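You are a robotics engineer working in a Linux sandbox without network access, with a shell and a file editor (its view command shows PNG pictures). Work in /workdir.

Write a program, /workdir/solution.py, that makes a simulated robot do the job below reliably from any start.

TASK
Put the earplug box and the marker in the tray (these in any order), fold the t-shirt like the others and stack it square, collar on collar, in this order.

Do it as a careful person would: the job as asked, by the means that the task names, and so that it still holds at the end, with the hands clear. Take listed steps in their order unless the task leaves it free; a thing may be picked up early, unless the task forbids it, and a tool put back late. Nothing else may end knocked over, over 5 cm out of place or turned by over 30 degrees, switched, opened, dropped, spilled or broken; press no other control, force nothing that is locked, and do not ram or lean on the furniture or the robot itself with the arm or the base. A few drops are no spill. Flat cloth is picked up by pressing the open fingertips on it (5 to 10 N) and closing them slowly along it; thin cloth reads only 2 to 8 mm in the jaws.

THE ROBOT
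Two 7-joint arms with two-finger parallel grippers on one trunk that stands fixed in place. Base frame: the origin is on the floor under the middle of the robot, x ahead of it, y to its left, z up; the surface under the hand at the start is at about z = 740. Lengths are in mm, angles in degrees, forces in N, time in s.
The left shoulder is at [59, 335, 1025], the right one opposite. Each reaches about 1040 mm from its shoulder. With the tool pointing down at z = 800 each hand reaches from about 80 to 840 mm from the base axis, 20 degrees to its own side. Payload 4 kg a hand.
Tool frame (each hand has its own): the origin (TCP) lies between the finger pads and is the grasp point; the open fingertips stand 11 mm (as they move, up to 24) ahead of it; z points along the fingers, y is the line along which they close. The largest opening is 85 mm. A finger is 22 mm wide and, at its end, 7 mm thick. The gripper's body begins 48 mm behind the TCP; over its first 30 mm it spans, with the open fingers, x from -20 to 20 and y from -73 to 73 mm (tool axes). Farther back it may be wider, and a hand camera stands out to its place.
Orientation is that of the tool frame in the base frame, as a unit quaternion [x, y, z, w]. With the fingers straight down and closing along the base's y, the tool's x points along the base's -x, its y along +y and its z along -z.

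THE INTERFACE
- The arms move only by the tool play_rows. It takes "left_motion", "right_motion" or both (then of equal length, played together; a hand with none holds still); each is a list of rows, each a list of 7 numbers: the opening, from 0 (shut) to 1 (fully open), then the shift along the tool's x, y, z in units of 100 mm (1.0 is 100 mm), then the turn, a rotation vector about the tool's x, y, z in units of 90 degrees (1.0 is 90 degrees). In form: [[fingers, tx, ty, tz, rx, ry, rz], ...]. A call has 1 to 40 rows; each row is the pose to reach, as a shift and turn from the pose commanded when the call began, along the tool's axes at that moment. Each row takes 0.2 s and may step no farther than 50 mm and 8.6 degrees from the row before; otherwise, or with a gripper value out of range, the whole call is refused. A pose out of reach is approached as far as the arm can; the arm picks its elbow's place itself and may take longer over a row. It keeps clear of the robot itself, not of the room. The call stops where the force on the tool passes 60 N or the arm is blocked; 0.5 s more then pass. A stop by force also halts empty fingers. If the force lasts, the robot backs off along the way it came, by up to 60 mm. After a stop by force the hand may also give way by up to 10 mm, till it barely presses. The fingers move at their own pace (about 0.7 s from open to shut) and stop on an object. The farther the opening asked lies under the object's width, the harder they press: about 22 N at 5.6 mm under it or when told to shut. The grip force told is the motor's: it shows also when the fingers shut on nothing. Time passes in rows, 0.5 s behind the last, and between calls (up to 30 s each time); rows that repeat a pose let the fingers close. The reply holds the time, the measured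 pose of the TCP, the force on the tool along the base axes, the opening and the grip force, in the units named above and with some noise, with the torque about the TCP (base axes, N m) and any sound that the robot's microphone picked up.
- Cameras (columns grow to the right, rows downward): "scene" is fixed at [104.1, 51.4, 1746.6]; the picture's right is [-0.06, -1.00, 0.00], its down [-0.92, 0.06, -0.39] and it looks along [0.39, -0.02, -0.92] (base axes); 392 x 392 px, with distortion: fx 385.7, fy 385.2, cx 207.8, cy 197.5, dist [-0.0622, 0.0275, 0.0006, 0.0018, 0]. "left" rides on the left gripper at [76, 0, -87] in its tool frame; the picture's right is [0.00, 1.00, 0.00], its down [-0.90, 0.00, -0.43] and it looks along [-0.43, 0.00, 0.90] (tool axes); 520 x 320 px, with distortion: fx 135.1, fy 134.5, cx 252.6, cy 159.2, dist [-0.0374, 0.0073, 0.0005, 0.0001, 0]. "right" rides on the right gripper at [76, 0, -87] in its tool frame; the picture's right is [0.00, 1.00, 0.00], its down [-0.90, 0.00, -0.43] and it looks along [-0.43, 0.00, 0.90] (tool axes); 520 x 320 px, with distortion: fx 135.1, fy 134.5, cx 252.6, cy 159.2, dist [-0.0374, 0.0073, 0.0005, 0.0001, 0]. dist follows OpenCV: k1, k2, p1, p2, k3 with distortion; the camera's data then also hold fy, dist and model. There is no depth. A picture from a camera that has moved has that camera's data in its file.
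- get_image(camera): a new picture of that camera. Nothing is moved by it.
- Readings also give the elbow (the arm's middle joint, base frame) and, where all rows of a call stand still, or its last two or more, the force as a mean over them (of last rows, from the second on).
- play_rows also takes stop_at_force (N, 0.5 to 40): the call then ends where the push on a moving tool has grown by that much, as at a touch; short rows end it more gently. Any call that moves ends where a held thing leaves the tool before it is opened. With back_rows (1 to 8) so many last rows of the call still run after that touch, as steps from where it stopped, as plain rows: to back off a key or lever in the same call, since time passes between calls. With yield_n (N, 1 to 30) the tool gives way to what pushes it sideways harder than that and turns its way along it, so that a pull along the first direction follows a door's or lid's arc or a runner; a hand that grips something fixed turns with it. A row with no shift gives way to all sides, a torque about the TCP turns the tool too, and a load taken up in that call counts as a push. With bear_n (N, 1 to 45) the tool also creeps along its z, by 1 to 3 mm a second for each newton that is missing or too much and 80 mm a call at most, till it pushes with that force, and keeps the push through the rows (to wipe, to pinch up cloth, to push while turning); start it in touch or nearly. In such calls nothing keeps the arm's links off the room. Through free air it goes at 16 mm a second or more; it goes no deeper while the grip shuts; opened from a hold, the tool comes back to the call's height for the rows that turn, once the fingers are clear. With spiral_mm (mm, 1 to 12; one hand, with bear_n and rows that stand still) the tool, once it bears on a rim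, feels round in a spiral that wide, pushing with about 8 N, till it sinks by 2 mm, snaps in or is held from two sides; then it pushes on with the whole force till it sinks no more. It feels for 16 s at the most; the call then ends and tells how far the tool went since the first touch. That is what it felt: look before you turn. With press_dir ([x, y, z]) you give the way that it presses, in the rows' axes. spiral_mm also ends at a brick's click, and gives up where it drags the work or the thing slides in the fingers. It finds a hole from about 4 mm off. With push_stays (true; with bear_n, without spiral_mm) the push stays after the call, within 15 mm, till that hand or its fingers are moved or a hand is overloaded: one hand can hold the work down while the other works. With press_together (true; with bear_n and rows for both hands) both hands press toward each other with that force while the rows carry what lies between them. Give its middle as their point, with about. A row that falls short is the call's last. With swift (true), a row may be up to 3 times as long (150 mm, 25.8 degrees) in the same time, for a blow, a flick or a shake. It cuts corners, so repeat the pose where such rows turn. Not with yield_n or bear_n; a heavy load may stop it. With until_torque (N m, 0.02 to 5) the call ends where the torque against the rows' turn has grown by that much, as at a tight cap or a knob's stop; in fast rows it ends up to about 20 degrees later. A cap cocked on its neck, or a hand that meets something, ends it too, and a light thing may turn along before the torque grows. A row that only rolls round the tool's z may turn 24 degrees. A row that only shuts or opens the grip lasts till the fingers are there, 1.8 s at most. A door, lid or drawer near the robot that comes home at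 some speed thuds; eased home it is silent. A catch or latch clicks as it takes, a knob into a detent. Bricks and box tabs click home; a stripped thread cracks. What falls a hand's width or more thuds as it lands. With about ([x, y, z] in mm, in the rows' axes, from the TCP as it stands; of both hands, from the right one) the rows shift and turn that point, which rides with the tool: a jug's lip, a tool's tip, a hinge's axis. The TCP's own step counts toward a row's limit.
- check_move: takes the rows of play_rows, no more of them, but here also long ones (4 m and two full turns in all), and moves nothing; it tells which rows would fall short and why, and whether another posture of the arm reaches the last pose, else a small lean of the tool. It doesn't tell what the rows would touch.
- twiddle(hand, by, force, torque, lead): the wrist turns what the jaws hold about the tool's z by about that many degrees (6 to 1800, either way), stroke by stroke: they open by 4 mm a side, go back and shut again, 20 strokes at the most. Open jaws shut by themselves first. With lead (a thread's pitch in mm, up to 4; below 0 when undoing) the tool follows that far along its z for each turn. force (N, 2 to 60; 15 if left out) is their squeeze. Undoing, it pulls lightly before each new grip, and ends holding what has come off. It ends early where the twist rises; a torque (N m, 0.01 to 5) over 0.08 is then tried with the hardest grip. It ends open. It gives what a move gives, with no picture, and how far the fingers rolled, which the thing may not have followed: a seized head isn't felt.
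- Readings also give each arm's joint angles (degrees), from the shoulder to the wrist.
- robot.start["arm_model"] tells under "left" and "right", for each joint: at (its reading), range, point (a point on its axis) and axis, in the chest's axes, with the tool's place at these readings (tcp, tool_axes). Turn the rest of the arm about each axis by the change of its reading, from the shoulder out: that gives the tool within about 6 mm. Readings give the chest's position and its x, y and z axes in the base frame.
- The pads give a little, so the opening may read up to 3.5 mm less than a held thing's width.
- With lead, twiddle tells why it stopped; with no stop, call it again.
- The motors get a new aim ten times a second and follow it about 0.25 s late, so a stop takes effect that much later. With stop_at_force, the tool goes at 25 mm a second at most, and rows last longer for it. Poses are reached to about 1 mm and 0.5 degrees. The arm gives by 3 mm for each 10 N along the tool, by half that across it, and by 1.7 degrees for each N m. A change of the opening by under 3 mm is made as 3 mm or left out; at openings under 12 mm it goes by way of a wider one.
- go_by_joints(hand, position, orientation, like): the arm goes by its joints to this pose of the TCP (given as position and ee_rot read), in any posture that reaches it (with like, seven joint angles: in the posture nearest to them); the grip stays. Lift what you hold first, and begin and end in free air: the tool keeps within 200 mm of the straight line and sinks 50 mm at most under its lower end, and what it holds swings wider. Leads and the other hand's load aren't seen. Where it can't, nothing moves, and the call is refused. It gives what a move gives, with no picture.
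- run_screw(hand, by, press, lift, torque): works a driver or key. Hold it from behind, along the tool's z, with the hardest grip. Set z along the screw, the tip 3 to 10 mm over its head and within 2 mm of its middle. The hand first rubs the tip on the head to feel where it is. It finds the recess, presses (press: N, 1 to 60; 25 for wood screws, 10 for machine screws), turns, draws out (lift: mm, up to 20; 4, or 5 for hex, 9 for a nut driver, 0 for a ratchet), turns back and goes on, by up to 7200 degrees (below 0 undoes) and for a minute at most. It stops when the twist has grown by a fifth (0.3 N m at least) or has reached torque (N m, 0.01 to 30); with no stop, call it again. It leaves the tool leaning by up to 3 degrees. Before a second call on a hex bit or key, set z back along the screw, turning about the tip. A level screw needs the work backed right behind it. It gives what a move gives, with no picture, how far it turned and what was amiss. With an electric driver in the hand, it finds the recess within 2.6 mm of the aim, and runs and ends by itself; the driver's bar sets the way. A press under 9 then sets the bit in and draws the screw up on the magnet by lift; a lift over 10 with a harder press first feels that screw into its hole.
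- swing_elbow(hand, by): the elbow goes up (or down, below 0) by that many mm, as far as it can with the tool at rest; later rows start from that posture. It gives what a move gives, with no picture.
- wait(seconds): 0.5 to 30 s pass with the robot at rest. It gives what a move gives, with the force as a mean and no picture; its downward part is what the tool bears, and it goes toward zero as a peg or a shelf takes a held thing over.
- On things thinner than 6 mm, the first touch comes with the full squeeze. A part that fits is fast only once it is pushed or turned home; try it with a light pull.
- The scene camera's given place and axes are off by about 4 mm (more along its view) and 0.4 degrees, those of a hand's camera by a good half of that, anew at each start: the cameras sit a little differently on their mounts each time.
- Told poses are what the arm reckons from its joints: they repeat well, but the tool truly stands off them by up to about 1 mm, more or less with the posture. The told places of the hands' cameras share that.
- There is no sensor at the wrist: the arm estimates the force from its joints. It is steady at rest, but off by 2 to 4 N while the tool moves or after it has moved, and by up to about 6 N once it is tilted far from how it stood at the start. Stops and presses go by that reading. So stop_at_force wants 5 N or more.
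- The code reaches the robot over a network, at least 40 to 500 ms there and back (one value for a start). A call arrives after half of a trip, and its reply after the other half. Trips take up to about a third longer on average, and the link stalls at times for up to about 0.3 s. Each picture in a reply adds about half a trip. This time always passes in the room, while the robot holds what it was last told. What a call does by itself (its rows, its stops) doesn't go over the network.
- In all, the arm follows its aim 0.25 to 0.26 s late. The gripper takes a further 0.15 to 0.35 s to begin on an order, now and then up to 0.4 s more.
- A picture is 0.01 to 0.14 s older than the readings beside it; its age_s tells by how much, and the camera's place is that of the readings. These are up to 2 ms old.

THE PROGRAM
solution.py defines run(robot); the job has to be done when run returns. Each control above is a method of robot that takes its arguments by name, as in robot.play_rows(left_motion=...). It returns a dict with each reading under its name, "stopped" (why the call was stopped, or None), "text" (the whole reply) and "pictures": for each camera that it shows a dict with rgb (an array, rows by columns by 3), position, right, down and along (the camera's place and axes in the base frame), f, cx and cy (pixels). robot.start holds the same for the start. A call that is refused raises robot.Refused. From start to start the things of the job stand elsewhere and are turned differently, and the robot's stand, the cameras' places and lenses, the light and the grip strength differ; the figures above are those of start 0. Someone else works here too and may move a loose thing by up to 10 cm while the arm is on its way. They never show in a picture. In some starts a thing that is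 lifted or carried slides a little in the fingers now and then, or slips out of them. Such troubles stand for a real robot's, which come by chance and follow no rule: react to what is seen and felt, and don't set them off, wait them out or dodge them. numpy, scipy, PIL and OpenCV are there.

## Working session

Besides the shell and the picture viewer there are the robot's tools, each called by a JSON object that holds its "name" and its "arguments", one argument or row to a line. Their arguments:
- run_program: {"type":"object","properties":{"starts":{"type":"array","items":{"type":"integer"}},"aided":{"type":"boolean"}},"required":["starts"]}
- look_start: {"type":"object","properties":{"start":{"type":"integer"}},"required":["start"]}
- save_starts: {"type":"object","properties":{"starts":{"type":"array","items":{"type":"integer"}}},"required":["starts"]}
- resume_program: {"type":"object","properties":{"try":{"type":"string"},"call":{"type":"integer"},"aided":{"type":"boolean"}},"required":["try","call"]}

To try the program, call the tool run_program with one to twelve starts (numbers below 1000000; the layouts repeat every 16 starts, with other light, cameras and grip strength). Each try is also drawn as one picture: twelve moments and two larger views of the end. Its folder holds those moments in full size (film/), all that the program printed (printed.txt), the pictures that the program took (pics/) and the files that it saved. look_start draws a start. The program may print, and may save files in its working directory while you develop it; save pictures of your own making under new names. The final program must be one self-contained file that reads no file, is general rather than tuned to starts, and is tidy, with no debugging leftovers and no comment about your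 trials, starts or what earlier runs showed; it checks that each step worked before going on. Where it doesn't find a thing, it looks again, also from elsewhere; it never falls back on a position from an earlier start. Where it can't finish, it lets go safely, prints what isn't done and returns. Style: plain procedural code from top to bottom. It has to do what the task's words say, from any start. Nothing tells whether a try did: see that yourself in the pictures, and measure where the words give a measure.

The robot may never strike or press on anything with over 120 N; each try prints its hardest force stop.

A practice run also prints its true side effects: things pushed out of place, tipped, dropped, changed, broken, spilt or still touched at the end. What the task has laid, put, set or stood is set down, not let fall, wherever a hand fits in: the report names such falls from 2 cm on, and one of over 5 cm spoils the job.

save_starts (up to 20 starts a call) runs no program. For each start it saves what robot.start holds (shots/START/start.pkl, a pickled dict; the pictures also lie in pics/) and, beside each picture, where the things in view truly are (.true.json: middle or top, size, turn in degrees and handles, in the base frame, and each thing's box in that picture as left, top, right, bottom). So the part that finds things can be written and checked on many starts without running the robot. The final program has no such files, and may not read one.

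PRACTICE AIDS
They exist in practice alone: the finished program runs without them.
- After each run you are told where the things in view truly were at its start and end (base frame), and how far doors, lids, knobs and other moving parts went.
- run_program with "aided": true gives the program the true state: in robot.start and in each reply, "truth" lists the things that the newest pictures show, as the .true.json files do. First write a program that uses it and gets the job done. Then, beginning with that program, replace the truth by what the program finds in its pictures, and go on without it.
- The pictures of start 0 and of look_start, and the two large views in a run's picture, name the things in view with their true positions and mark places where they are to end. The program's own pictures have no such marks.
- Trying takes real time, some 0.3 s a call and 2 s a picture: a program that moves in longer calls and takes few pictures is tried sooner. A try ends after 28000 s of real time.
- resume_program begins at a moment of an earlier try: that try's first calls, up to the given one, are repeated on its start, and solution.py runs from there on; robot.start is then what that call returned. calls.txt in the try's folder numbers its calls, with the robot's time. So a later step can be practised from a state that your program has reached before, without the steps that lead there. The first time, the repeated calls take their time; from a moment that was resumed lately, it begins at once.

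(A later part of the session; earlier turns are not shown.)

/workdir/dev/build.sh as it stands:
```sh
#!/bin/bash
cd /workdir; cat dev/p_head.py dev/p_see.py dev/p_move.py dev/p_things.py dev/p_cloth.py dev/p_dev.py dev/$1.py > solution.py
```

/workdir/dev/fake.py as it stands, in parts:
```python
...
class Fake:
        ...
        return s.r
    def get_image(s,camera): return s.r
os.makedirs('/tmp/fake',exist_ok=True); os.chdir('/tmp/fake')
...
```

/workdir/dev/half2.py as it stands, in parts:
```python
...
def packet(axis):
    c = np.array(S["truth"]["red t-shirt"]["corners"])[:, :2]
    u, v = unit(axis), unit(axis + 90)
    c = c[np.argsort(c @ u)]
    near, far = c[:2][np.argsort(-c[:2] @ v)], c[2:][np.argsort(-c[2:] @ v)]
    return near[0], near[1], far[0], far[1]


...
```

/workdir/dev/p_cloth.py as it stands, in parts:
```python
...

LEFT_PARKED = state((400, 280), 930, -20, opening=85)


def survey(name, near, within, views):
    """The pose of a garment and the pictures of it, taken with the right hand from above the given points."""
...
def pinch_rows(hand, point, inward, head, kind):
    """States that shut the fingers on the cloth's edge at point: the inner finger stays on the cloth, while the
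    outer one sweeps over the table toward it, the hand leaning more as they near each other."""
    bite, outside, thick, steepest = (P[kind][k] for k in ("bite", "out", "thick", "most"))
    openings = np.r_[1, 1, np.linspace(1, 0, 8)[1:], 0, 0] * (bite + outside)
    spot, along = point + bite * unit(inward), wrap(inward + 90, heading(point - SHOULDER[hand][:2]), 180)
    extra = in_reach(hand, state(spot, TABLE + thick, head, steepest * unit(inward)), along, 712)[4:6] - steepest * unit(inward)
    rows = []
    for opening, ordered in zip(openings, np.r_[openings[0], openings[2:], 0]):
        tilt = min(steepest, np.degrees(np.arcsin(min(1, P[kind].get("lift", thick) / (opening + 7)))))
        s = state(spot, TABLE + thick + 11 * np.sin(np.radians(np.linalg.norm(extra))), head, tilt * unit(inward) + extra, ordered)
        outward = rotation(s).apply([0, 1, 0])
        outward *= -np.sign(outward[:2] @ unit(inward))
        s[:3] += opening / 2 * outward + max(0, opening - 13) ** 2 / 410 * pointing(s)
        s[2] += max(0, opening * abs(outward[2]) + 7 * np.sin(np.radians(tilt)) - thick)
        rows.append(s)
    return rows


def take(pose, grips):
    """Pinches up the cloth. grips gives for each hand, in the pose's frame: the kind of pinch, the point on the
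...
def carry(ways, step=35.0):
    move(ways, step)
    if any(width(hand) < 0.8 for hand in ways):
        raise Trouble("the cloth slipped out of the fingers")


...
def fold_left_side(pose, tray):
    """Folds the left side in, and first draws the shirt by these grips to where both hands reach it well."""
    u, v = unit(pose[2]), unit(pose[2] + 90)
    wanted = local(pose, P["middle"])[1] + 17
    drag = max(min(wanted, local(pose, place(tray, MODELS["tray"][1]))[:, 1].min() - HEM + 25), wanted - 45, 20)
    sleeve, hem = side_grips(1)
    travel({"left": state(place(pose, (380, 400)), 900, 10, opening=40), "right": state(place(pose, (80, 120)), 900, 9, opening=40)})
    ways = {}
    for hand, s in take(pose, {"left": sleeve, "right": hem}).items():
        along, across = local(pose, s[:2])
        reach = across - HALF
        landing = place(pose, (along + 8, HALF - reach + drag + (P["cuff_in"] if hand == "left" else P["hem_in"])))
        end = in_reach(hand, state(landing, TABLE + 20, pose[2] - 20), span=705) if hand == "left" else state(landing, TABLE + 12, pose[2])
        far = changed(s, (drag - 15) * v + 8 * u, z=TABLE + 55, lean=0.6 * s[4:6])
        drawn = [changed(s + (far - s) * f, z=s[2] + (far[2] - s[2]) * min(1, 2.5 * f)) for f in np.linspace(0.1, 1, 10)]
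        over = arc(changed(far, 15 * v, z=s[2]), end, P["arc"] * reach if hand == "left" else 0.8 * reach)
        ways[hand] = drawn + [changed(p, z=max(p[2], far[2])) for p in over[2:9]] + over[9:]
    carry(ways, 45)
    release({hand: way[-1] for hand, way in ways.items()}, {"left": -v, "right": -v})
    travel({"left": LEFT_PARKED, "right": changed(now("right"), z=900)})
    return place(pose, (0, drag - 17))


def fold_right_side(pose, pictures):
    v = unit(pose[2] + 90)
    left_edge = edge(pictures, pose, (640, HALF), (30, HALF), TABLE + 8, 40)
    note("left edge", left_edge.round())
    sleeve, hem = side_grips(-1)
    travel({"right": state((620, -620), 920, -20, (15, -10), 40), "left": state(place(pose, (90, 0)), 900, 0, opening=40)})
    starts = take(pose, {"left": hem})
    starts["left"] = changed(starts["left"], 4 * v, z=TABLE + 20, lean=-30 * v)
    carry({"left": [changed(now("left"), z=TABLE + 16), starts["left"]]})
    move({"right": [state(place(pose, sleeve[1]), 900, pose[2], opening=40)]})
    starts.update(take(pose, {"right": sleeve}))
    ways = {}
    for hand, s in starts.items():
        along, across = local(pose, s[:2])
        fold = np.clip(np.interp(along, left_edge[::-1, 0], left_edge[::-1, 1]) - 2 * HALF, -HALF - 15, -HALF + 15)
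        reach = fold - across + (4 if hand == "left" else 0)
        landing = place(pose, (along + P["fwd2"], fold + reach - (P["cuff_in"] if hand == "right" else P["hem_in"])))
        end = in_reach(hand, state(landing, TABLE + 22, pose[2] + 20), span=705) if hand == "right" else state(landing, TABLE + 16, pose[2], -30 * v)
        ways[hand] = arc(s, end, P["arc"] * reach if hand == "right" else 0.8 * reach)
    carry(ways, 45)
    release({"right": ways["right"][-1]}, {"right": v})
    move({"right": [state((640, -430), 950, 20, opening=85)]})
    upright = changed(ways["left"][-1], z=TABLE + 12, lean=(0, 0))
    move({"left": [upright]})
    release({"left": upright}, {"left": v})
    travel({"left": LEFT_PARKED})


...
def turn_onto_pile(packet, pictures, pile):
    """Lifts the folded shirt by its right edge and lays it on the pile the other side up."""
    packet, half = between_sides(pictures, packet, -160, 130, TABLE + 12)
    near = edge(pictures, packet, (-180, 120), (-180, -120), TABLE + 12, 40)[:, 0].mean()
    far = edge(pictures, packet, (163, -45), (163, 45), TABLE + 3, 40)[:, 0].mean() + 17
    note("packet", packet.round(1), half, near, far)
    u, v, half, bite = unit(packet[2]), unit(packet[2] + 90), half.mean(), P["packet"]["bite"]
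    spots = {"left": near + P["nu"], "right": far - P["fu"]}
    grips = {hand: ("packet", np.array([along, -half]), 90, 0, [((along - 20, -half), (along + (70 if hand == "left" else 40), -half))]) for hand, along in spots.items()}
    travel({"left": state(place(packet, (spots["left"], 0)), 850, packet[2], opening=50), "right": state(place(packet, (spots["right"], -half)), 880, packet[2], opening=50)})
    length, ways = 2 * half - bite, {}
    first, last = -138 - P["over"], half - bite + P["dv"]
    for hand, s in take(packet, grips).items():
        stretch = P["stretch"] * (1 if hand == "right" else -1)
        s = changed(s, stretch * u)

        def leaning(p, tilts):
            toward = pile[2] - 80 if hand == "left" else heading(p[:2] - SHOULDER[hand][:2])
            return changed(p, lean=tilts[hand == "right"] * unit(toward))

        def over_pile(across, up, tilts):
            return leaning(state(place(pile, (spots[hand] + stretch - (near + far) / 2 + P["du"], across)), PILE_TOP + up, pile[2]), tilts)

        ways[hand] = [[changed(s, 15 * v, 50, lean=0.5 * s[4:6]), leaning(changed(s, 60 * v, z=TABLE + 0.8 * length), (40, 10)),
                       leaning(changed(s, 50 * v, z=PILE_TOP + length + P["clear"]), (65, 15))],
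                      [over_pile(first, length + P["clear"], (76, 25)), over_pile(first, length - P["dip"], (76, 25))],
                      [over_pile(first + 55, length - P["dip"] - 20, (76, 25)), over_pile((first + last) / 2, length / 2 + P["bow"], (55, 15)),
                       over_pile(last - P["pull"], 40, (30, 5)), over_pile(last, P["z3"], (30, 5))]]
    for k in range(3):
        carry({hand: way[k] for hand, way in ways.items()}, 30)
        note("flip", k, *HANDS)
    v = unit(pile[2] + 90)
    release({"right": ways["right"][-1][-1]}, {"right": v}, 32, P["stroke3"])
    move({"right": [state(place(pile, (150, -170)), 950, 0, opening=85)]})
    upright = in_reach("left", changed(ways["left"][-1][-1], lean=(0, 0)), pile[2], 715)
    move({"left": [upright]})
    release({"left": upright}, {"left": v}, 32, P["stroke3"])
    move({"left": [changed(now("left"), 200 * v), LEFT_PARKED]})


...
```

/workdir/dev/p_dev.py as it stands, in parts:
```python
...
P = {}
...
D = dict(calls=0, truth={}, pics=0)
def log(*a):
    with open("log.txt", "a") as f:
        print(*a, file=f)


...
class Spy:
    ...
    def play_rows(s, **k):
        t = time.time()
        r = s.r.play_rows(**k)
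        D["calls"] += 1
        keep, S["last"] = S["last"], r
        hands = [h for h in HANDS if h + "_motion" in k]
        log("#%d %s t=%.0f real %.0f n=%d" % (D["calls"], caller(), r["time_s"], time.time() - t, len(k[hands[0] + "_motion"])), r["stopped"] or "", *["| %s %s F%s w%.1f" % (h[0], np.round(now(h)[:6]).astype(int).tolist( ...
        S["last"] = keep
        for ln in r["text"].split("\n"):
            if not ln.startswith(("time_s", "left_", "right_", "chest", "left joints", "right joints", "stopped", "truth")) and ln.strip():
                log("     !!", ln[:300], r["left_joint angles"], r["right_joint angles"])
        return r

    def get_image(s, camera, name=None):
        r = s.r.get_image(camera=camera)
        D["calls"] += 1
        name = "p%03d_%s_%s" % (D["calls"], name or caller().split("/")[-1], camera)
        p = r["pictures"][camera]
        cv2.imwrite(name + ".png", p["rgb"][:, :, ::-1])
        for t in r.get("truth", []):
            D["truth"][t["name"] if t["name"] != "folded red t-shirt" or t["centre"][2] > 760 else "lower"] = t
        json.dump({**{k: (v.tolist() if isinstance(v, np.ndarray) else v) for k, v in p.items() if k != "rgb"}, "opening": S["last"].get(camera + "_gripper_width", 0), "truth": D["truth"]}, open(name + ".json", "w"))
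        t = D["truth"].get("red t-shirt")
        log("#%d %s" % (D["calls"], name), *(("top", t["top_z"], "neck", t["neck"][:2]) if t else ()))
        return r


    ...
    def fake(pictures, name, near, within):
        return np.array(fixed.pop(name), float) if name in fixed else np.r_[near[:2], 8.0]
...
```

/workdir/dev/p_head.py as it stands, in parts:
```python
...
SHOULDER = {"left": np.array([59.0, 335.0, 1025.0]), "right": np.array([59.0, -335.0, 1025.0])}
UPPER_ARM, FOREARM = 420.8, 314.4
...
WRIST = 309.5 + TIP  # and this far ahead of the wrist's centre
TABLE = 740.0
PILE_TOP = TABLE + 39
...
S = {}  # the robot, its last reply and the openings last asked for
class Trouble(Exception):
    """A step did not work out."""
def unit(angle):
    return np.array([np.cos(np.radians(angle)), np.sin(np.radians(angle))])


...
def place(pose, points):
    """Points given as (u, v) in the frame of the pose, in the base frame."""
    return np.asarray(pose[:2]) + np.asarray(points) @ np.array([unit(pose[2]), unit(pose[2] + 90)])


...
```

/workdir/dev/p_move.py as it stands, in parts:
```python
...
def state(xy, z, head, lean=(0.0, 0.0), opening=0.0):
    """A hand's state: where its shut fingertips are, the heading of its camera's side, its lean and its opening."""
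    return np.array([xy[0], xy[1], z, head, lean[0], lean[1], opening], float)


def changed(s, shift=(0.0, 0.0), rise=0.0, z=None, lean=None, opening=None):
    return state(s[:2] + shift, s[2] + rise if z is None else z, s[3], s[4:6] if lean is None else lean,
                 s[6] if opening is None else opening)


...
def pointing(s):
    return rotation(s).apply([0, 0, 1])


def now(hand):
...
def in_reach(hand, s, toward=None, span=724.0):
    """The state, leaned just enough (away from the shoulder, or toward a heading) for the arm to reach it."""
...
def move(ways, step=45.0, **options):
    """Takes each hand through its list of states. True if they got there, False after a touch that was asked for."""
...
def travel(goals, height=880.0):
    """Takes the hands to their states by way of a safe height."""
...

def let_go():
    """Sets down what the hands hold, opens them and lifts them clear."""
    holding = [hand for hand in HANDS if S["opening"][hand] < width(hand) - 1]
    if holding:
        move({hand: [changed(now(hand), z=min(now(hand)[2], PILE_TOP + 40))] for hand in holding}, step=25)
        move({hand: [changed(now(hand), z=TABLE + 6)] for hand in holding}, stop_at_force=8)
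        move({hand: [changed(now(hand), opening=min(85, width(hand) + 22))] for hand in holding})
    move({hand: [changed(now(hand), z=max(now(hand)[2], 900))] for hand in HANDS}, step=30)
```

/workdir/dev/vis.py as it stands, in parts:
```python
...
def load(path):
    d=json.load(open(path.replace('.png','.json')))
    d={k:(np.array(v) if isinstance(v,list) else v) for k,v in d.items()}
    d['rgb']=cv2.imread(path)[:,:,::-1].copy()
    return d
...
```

View /workdir/runs/012_start65/film.png

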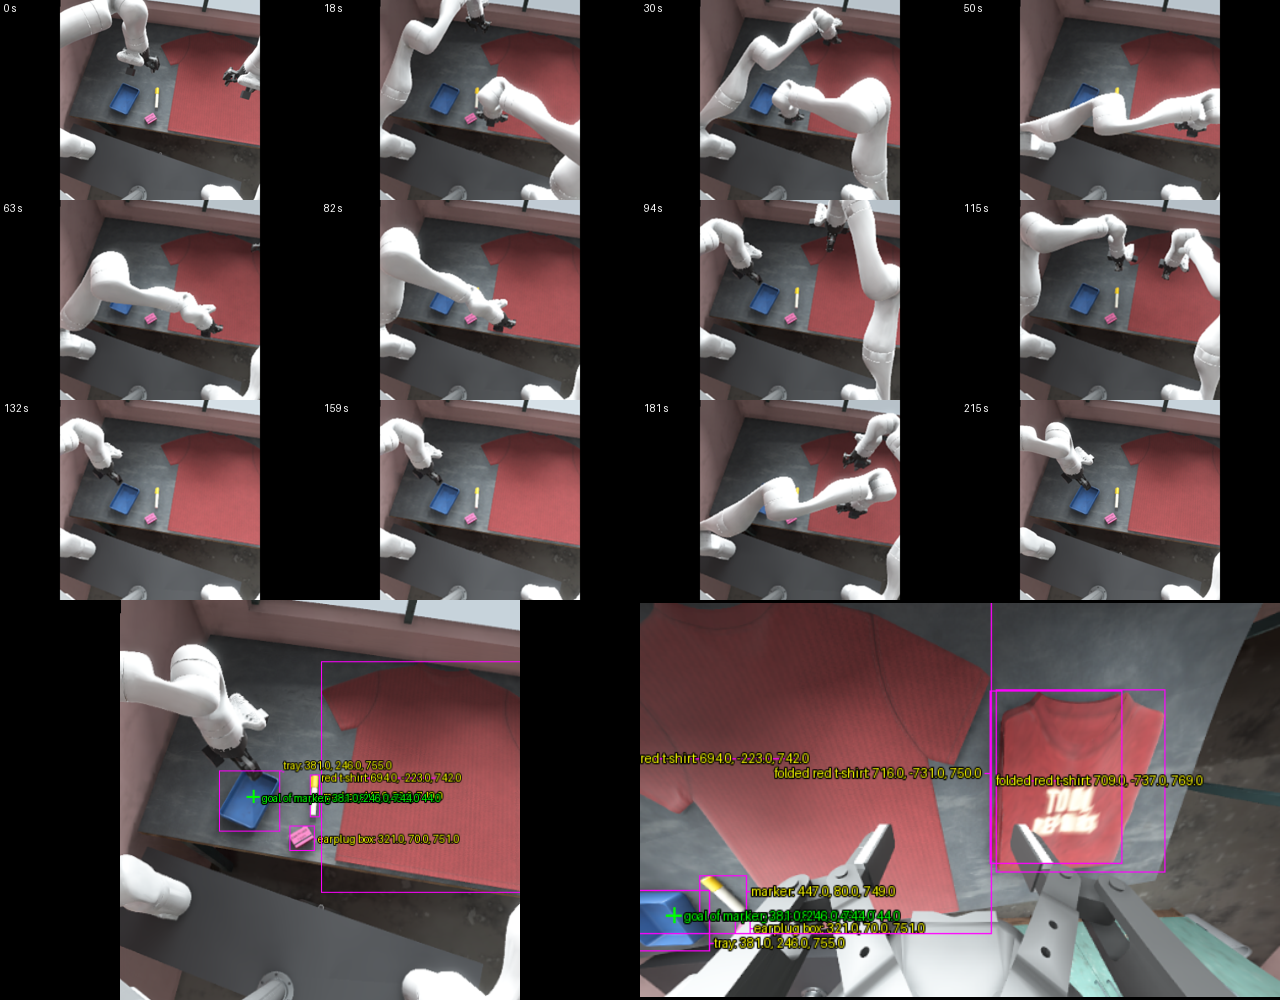

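```bash
cd /workdir && python3 - <<'E'
import re
p='dev/p_move.py'; s=open(p).read()
s=s.replace('''def let_go():''','''def raise_elbow(hand):
    """Swings the elbow back to its highest place if it has sunk to the side, where it might meet the room."""
    here = now(hand)
    arm = here[:3] - WRIST * pointing(here) - SHOULDER[hand]
    length = np.linalg.norm(arm)
    spread = np.arccos(min(1.0, (UPPER_ARM ** 2 + length ** 2 - FOREARM ** 2) / (2 * UPPER_ARM * length)))
    sunk = SHOULDER[hand][2] + UPPER_ARM * np.sin(np.arcsin(arm[2] / length) + spread) - S["last"][hand + "_elbow"][2]
    if sunk > 25:
        try:
            S["last"] = S["robot"].swing_elbow(hand=hand, by=float(sunk))
        except S["robot"].Refused as refusal:
            raise Trouble(f"the elbow could not be raised ({refusal})")


def park_left():
    """Takes the left hand out of the way, in two stages, with its elbow kept up."""
    here = now("left")
    move({"left": [changed(here, z=max(here[2], 900))]})
    raise_elbow("left")
    if here[1] < -50:
        move({"left": [state((430, 40), 920, here[3], opening=85)]})
        raise_elbow("left")
    move({"left": [state((400, 260), 930, -20, opening=85)]})


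def let_go():''')
open(p,'w').write(s)
p='dev/p_cloth.py'; s=open(p).read()
s=s.replace('''LEFT_PARKED = state((400, 280), 930, -20, opening=85)


''','')
s=s.replace('''    travel({"left": LEFT_PARKED, "right": changed(now("right"), z=900)})''','''    park_left()''')
s=s.replace('''    travel({"left": LEFT_PARKED})''','''    park_left()''')
s=s.replace('''    move({"left": [changed(now("left"), 200 * v), LEFT_PARKED]})''','''    park_left()''')
s=s.replace('''    extra = in_reach(hand, state(spot''','''    while steepest > 0 and np.linalg.norm(np.r_[spot, TABLE] - WRIST * pointing(state(spot, 0, 0, steepest * unit(inward))) - SHOULDER[hand]) < 256:
        steepest -= 1
    extra = in_reach(hand, state(spot''')
s=s.replace('''    travel({"left": state(place(packet, (spots["left"], 0)), 850, packet[2], opening=50), "right": state(place(packet, (spots["right"], -half)), 880, packet[2], opening=50)})
''','''    travel({"left": state(place(packet, (spots["left"], 0)), 850, packet[2], opening=50), "right": state((660, -500), 920, packet[2], opening=50)})
    starts = take(packet, {"left": grips["left"]})
    starts["left"] = changed(starts["left"], 3 * v, z=TABLE + P["hold"], lean=-15 * v)
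    carry({"left": [changed(now("left"), z=TABLE + P["hold"]), starts["left"]]})
    move({"right": [state(place(packet, (spots["right"], -half)), 900, packet[2], opening=50)]})
    starts.update(take(packet, {"right": grips["right"]}))
''')
s=s.replace('''    for hand, s in take(packet, grips).items():''','''    for hand, s in starts.items():''')
s=s.replace('''[[changed(s, 15 * v, 50, lean=0.5 * s[4:6]), leaning(changed(s, 60 * v, z=TABLE + 0.8 * length), (40, 10)),
                       leaning(changed(s, 50 * v, z=PILE_TOP + length + P["clear"]), (65, 15))],''','''[[leaning(changed(s, 15 * v, z=TABLE + 60), (18, 0)), leaning(changed(s, 60 * v, z=TABLE + 0.8 * length), (24, 10)),
                       leaning(changed(s, 50 * v, z=PILE_TOP + length + P["clear"]), (30, 15))],''')
open(p,'w').write(s)
p='dev/p_dev.py'; s=open(p).read()
s=s.replace('''"| %s %s F%s w%.1f" % (h[0], np.round(now(h)[:6]).astype(int).tolist(), np.round(r[h + "_wrist_force"]).astype(int).tolist(), r[h + "_gripper_width"])''','''"| %s %s F%s w%.1f e%s" % (h[0], np.round(now(h)[:6]).astype(int).tolist(), np.round(r[h + "_wrist_force"]).astype(int).tolist(), r[h + "_gripper_width"], np.round(r[h + "_elbow"]).astype(int).tolist())''')
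s=s.replace('''    def get_image(s, camera, name=None):''','''    def swing_elbow(s, **k):
        before = S["last"][k["hand"] + "_elbow"]
        r = s.r.swing_elbow(**k)
        D["calls"] += 1
        log("#%d swing" % D["calls"], k, before, r[k["hand"] + "_elbow"], r["left_joint angles"], [ln for ln in r["text"].split("\\n") if not ln.startswith(("time_s", "left_", "right_", "chest", "truth"))])
        return r

    def get_image(s, camera, name=None):''')
s=s.replace("gap=55,","hold=20, gap=55,")
open(p,'w').write(s)
p='dev/fake.py'; s=open(p).read()
s=s.replace("    def get_image","    def swing_elbow(s,**k): return s.r\n    def get_image")
open(p,'w').write(s)
E
grep -n LEFT_PARKED dev/p_*.py; dev/build.sh v_dry && python3 dev/fake.py 1 17 33 && python3 -c "
import pickle;d=pickle.load(open('shots/0/start.pkl','rb'));print(d['arm_model']['left']['range'])"
```

```text
Done.
1 223.70000000000007 
Done.
17 218.50000000000003 
Done.
33 224.9000000000001 
[[-175.0, 175.0], [-126.0, 126.0], [-175.0, 175.0], [2.0, 145.0], [-175.0, 175.0], [-117.0, 117.0], [-175.0, 175.0]]
```

{"name": "run_program", "arguments": {
  "starts": [1,17,33,65]
}}

```text
start 1: the program ran to its end; ended at 264 s after 89 calls; force stops 0; side effects: none; picture: runs/013_start1/film.png
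truly, at the start (base frame, mm): earplug box middle [321.0, 70.0, 751.0], turned -39.0 degrees; tray inside top [381.0, 245.0, 744.0], turned -95.0 degrees; marker middle [447.0, 79.0, 749.0], turned 16.0 degrees; red t-shirt middle [694.0, -223.0, 742.0], its own corners (two of the hem, then the upper outer ends) [[370.0, -526.0, 742.0], [292.0, -35.0, 742.0], [817.0, 163.0, 741.0], [930.0, -552.0, 741.0]], the middle of its top edge [1003.0, -174.0, 742.0], 100% lying open; tray middle [381.0, 245.0, 755.0], turned -95.0 degrees
truly, at the end (base frame, mm): earplug box middle [321.0, 70.0, 751.0], turned -39.0 degrees; tray inside top [381.0, 245.0, 744.0], turned -95.0 degrees; marker middle [447.0, 79.0, 749.0], turned 16.0 degrees; red t-shirt middle [694.0, -223.0, 742.0], its own corners (two of the hem, then the upper outer ends) [[370.0, -526.0, 742.0], [292.0, -35.0, 742.0], [817.0, 163.0, 741.0], [930.0, -552.0, 741.0]], the middle of its top edge [1003.0, -174.0, 742.0], 100% lying open; tray middle [381.0, 245.0, 755.0], turned -95.0 degrees; folded red t-shirt middle [709.0, -737.0, 769.0], turned -88.0 degrees; folded red t-shirt middle [715.0, -732.0, 750.0], turned -91.0 degrees
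Done.

start 17: the program ran to its end; ended at 250 s after 89 calls; force stops 0; side effects: none; picture: runs/013_start17/film.png
truly, at the start (base frame, mm): earplug box middle [321.0, 70.0, 751.0], turned -39.0 degrees; tray inside top [381.0, 246.0, 744.0], turned -95.0 degrees; marker middle [447.0, 80.0, 749.0], turned 16.0 degrees; red t-shirt middle [694.0, -223.0, 742.0], its own corners (two of the hem, then the upper outer ends) [[370.0, -526.0, 742.0], [292.0, -34.0, 742.0], [816.0, 163.0, 741.0], [931.0, -551.0, 741.0]], the middle of its top edge [1003.0, -173.0, 742.0], 100% lying open; tray middle [381.0, 246.0, 755.0], turned -95.0 degrees
truly, at the end (base frame, mm): earplug box middle [321.0, 70.0, 751.0], turned -39.0 degrees; tray inside top [381.0, 246.0, 744.0], turned -95.0 degrees; marker middle [447.0, 80.0, 749.0], turned 16.0 degrees; red t-shirt middle [694.0, -223.0, 742.0], its own corners (two of the hem, then the upper outer ends) [[370.0, -526.0, 742.0], [292.0, -34.0, 742.0], [816.0, 163.0, 741.0], [931.0, -551.0, 741.0]], the middle of its top edge [1003.0, -173.0, 742.0], 100% lying open; tray middle [381.0, 246.0, 755.0], turned -95.0 degrees; folded red t-shirt middle [709.0, -737.0, 769.0], turned -88.0 degrees; folded red t-shirt middle [716.0, -731.0, 750.0], turned -91.0 degrees
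Done.

start 33: the program ran to its end; ended at 37 s after 15 calls; force stops 0; side effects: none; picture: runs/013_start33/film.png
truly, at the start (base frame, mm): earplug box middle [321.0, 70.0, 751.0], turned -39.0 degrees; tray inside top [381.0, 246.0, 744.0], turned -95.0 degrees; marker middle [447.0, 80.0, 749.0], turned 16.0 degrees; red t-shirt middle [694.0, -223.0, 742.0], its own corners (two of the hem, then the upper outer ends) [[370.0, -526.0, 742.0], [292.0, -34.0, 742.0], [816.0, 163.0, 741.0], [931.0, -551.0, 741.0]], the middle of its top edge [1003.0, -173.0, 742.0], 100% lying open; tray middle [381.0, 246.0, 755.0], turned -95.0 degrees
truly, at the end (base frame, mm): earplug box middle [321.0, 70.0, 751.0], turned -39.0 degrees; tray inside top [381.0, 246.0, 744.0], turned -95.0 degrees; marker middle [447.0, 80.0, 749.0], turned 16.0 degrees; red t-shirt middle [694.0, -223.0, 742.0], its own corners (two of the hem, then the upper outer ends) [[370.0, -526.0, 742.0], [292.0, -34.0, 742.0], [816.0, 163.0, 741.0], [931.0, -551.0, 741.0]], the middle of its top edge [1003.0, -173.0, 742.0], 100% lying open; tray middle [381.0, 246.0, 755.0], turned -95.0 degrees
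Stopped: a move ended early (out of reach).
Not done: the t-shirt is not folded and stacked.

start 65: the program ran to its end; ended at 252 s after 89 calls; force stops 0; side effects: none; picture: runs/013_start65/film.png
truly, at the start (base frame, mm): earplug box middle [321.0, 70.0, 751.0], turned -39.0 degrees; tray inside top [381.0, 246.0, 744.0], turned -95.0 degrees; marker middle [447.0, 80.0, 749.0], turned 16.0 degrees; red t-shirt middle [694.0, -223.0, 742.0], its own corners (two of the hem, then the upper outer ends) [[370.0, -526.0, 742.0], [292.0, -34.0, 742.0], [816.0, 163.0, 741.0], [931.0, -551.0, 741.0]], the middle of its top edge [1003.0, -173.0, 742.0], 100% lying open; tray middle [381.0, 246.0, 755.0], turned -95.0 degrees
truly, at the end (base frame, mm): earplug box middle [321.0, 70.0, 751.0], turned -39.0 degrees; tray inside top [381.0, 246.0, 744.0], turned -95.0 degrees; marker middle [447.0, 80.0, 749.0], turned 16.0 degrees; red t-shirt middle [694.0, -223.0, 742.0], its own corners (two of the hem, then the upper outer ends) [[370.0, -526.0, 742.0], [292.0, -34.0, 742.0], [816.0, 163.0, 741.0], [931.0, -551.0, 741.0]], the middle of its top edge [1003.0, -173.0, 742.0], 100% lying open; tray middle [381.0, 246.0, 755.0], turned -95.0 degrees; folded red t-shirt middle [709.0, -737.0, 769.0], turned -88.0 degrees; folded red t-shirt middle [716.0, -731.0, 750.0], turned -91.0 degrees
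Done.
```

```bash
cd /workdir && for k in 1 17 33 65; do echo "=== $k"; grep -B2 -A0 '!!' runs/013_start$k/log.txt | cut -c1-330; grep swing runs/013_start$k/log.txt | cut -c1-250; python3 - <<E
import re
m=0
for ln in open('runs/013_start$k/log.txt'):
    g=re.search(r'\| l .*? e\[(-?\d+), (-?\d+), (-?\d+)\]',ln)
    if g and int(g[2])>380: print('left elbow',g.groups(),ln[:40])
E
done; sed -n '/NOTE packet/,/NOTE laid/p' runs/013_start17/log.txt | grep -v NOTE| cut -c1-230
```

```text
=== 1
left elbow ('185', '400', '1420') #2 park_left/<lambda> t=3 real 1 n=1  | 
=== 17
=== 33
#13 fold_left_side/park_left/<lambda> t=33 real 1 n=1  | l [891, -78, 910, -11, 38, -17] F[1, -1, 1] w23.9 e[410, 153, 1176]
#14 fold_left_side/park_left/<lambda> t=36 real 3 n=11  | l [480, 35, 919, -10, -1, -1] F[37, -3, -4] w85.1 e[245, 198, 1379]
     !! left hand out of reach, approached as far as the arm can: row 11 (row 11: the arm would meet the other arm; short by 37.0 mm and 3.0 degrees) [36.9, 32.7, 5.0, 81.2, -4.8, 66.7, -20.7] [48.8, 22.4, -4.6, 102.5, 8.2, 51.4, -44.9]
=== 65
      elbows [150.1, 342.0, 1435.9] [357.3, -236.0, 1308.1] [ -4.  13. -19. 112.   5.  56.   3.] [ 19.  48. -38.  36.  28. 102.  59.]
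#63 turn_onto_pile/travel/<lambda> t=183 real 6 n=14  | l [439, -55, 850, 8, 0, 0] F[1, 0, 1] w49.6 e[284, 166, 1341] | r [660, -500, 918, 8, 0, 0] F[2, -2, 1] w50.4 e[352, -466, 1296]
#64 turn_onto_pile/take/<lambda> t=185 real 2 n=4  | l [429, -194, 879, 8, 21, 12] F[0, 2, 2] w49.6 e[201, 21, 1274]
#65 turn_onto_pile/take/<lambda> t=186 real 1 n=4  | l [459, -175, 798, 8, 21, 12] F[0, 1, 2] w49.6 e[224, 10, 1243]
#66 turn_onto_pile/take/<lambda> t=190 real 3 n=11  | l [453, -153, 803, 8, 18, 29] F[0, 2, 1] w0.0 e[225, -34, 1156]
      elbows [224.9, -33.9, 1156.0] [352.0, -465.0, 1294.9] [ 66.  72.   5.  32.  24.  95. -74.] [-24.  50. -21.  50.  16.  82.  16.]
#67 turn_onto_pile/<lambda> t=192 real 3 n=7  | l [453, -149, 811, 8, 2, -15] F[0, -1, 1] w0.0 e[307, 153, 1316]
#68 turn_onto_pile/<lambda> t=195 real 4 n=8  | r [705, -160, 901, 8, 0, 0] F[0, -2, -1] w50.4 e[414, -277, 1246]
#69 turn_onto_pile/take/<lambda> t=197 real 2 n=2  | r [705, -155, 880, 8, -1, 9] F[2, -1, 0] w50.4 e[417, -313, 1246]
#70 turn_onto_pile/take/<lambda> t=199 real 3 n=4  | r [702, -142, 794, 8, -2, 9] F[1, 0, 0] w50.4 e[434, -307, 1217]
#71 turn_onto_pile/take/<lambda> t=203 real 4 n=11  | r [701, -118, 799, 8, -3, 26] F[3, -1, 0] w0.0 e[441, -369, 1199]
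      elbows [306.8, 153.1, 1316.1] [441.0, -369.2, 1199.0] [ 37.  46. -16.  82.   5.  41. -58.] [ -5.  66. -31.  49.   2.  67.  -2.]
#72 turn_onto_pile/<lambda> t=206 real 4 n=14  | l [444, -101, 1114, 8, 9, -28] F[0, -2, 1] w0.0 e[181, 287, 1426] | r [695, -68, 1114, 8, 15, 6] F[1, -1, -1] w0.0 e[349, -239, 1317]
      elbows [181.0, 287.0, 1425.9] [348.9, -239.0, 1317.0] [ 22.  18. -24.  78.  -7.  59. -50.] [ 18.  46. -19.  23.  16.  95. -18.]
#73 turn_onto_pile/<lambda> t=211 real 4 n=18  | l [454, -555, 1060, 8, 23, -72] F[1, -2, 2] w0.0 e[280, 41, 1238] | r [704, -519, 1057, 8, 24, -7] F[1, 0, -2] w0.0 e[258, -435, 1381]
      elbows [279.9, 40.9, 1237.8] [257.9, -434.9, 1381.0] [ 54.  60. -25.  53.  -2.  -5. -56.] [-26.  32. -19.  63.  12.  61.  17.]
#74 turn_onto_pile/<lambda> t=214 real 4 n=13  | l [417, -294, 853, 8, 10, -28] F[1, -1, 1] w0.0 e[252, 98, 1319] | r [669, -260, 852, 8, 5, 0] F[1, -1, -2] w0.0 e[367, -344, 1313]
      elbows [251.8, 98.1, 1319.0] [367.1, -343.7, 1313.0] [ 52.  46. -10.  79.  -1.  26. -63.] [ -2.  47. -17.  69.  14.  61.  -8.]
#75 turn_onto_pile/release/<lambda> t=216 real 2 n=1  | r [670, -260, 853, 8, 5, 1] F[1, -1, -1] w32.0 e[366, -347, 1314]
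#76 turn_onto_pile/release/<lambda> t=218 real 3 n=8  | r [660, -200, 953, 8, 5, 0] F[1, -2, 0] w32.0 e[342, -314, 1337]
#77 turn_onto_pile/<lambda> t=221 real 3 n=8  | r [753, -519, 950, 0, 7, -2] F[2, -1, -1] w85.2 e[411, -446, 1227]
#78 turn_onto_pile/<lambda> t=223 real 2 n=4  | l [418, -296, 853, 8, 14, 2] F[1, 1, 3] w0.0 e[208, -21, 1204]
#79 turn_onto_pile/release/<lambda> t=224 real 2 n=1  | l [417, -294, 853, 8, 14, 2] F[1, 1, 2] w32.0 e[207, -22, 1203]
#80 turn_onto_pile/release/<lambda> t=227 real 2 n=7  | l [408, -235, 954, 8, 14, 2] F[0, 0, 2] w32.0 e[188, 37, 1298]
#81 turn_onto_pile/park_left/<lambda> t=228 real 2 n=1  | l [408, -235, 953, 8, 14, 2] F[0, 0, 1] w32.0 e[188, 36, 1297]
#82 turn_onto_pile/park_left/<lambda> t=230 real 2 n=7  | l [431, 40, 921, 8, 0, 0] F[0, 0, 2] w85.2 e[212, 215, 1400]
#83 turn_onto_pile/park_left/<lambda> t=232 real 2 n=5  | l [400, 260, 931, -20, 0, 0] F[0, 0, 2] w85.2 e[145, 327, 1437]
```

```bash
cd /workdir && python3 - <<'E'
p='dev/p_move.py'; s=open(p).read()
s=s.replace('''    """Takes the left hand out of the way, in two stages, with its elbow kept up."""
    here = now("left")
    move({"left": [changed(here, z=max(here[2], 900))]})
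    raise_elbow("left")
    if here[1] < -50:
        move({"left": [state((430, 40), 920, here[3], opening=85)]})
        raise_elbow("left")
    move({"left": [state((400, 260), 930, -20, opening=85)]})''','''    """Takes the left hand out of the way, with its elbow kept up."""
    raise_elbow("left")
    travel({"left": state((400, 270), 930, -20, opening=85)})''')
open(p,'w').write(s)
E
cat > dev/v1.py <<'E'
DRY, PICTURES = 0, 1
VARIANTS = {
 1: {},
 3: dict(sleeve=dict(bite=46), hem=dict(most=20), side2=45, apart=14, packet=dict(most=26)),
 4: dict(at_cuff=45, hem=dict(most=20), side2=60, apart=14, packet=dict(bite=55)),
 5: dict(sleeve=dict(bite=28), spread=10, packet=dict(bite=30)),
 7: dict(at_cuff=45, sleeve=dict(bite=46), hem=dict(force=14), packet=dict(force=16)),
 8: dict(sleeve=dict(most=0), hem=dict(bite=46), packet=dict(most=14, thick=6)),
 9: dict(arc=0.65, spread=16, packet=dict(lift=14, most=26)),
 10: dict(arc=0.92, side2=45, apart=14, hem=dict(bite=24), packet=dict(bite=55, most=26, force=16)),
 11: dict(sleeve=dict(most=16, lift=5), high=340, nu=50, fu=60),
 12: dict(at_cuff=75, hem=dict(lift=9, most=20), over=10, dip=25),
 13: dict(sleeve=dict(force=12), hem=dict(out=14), packet=dict(out=20)),
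 14: dict(side2=45, apart=14, spread=10, z3=16, stroke3=70),
}
E
dev/build.sh v_dry && python3 dev/fake.py 1 && dev/build.sh v1
```

```text
Done.
1 218.50000000000006 
```

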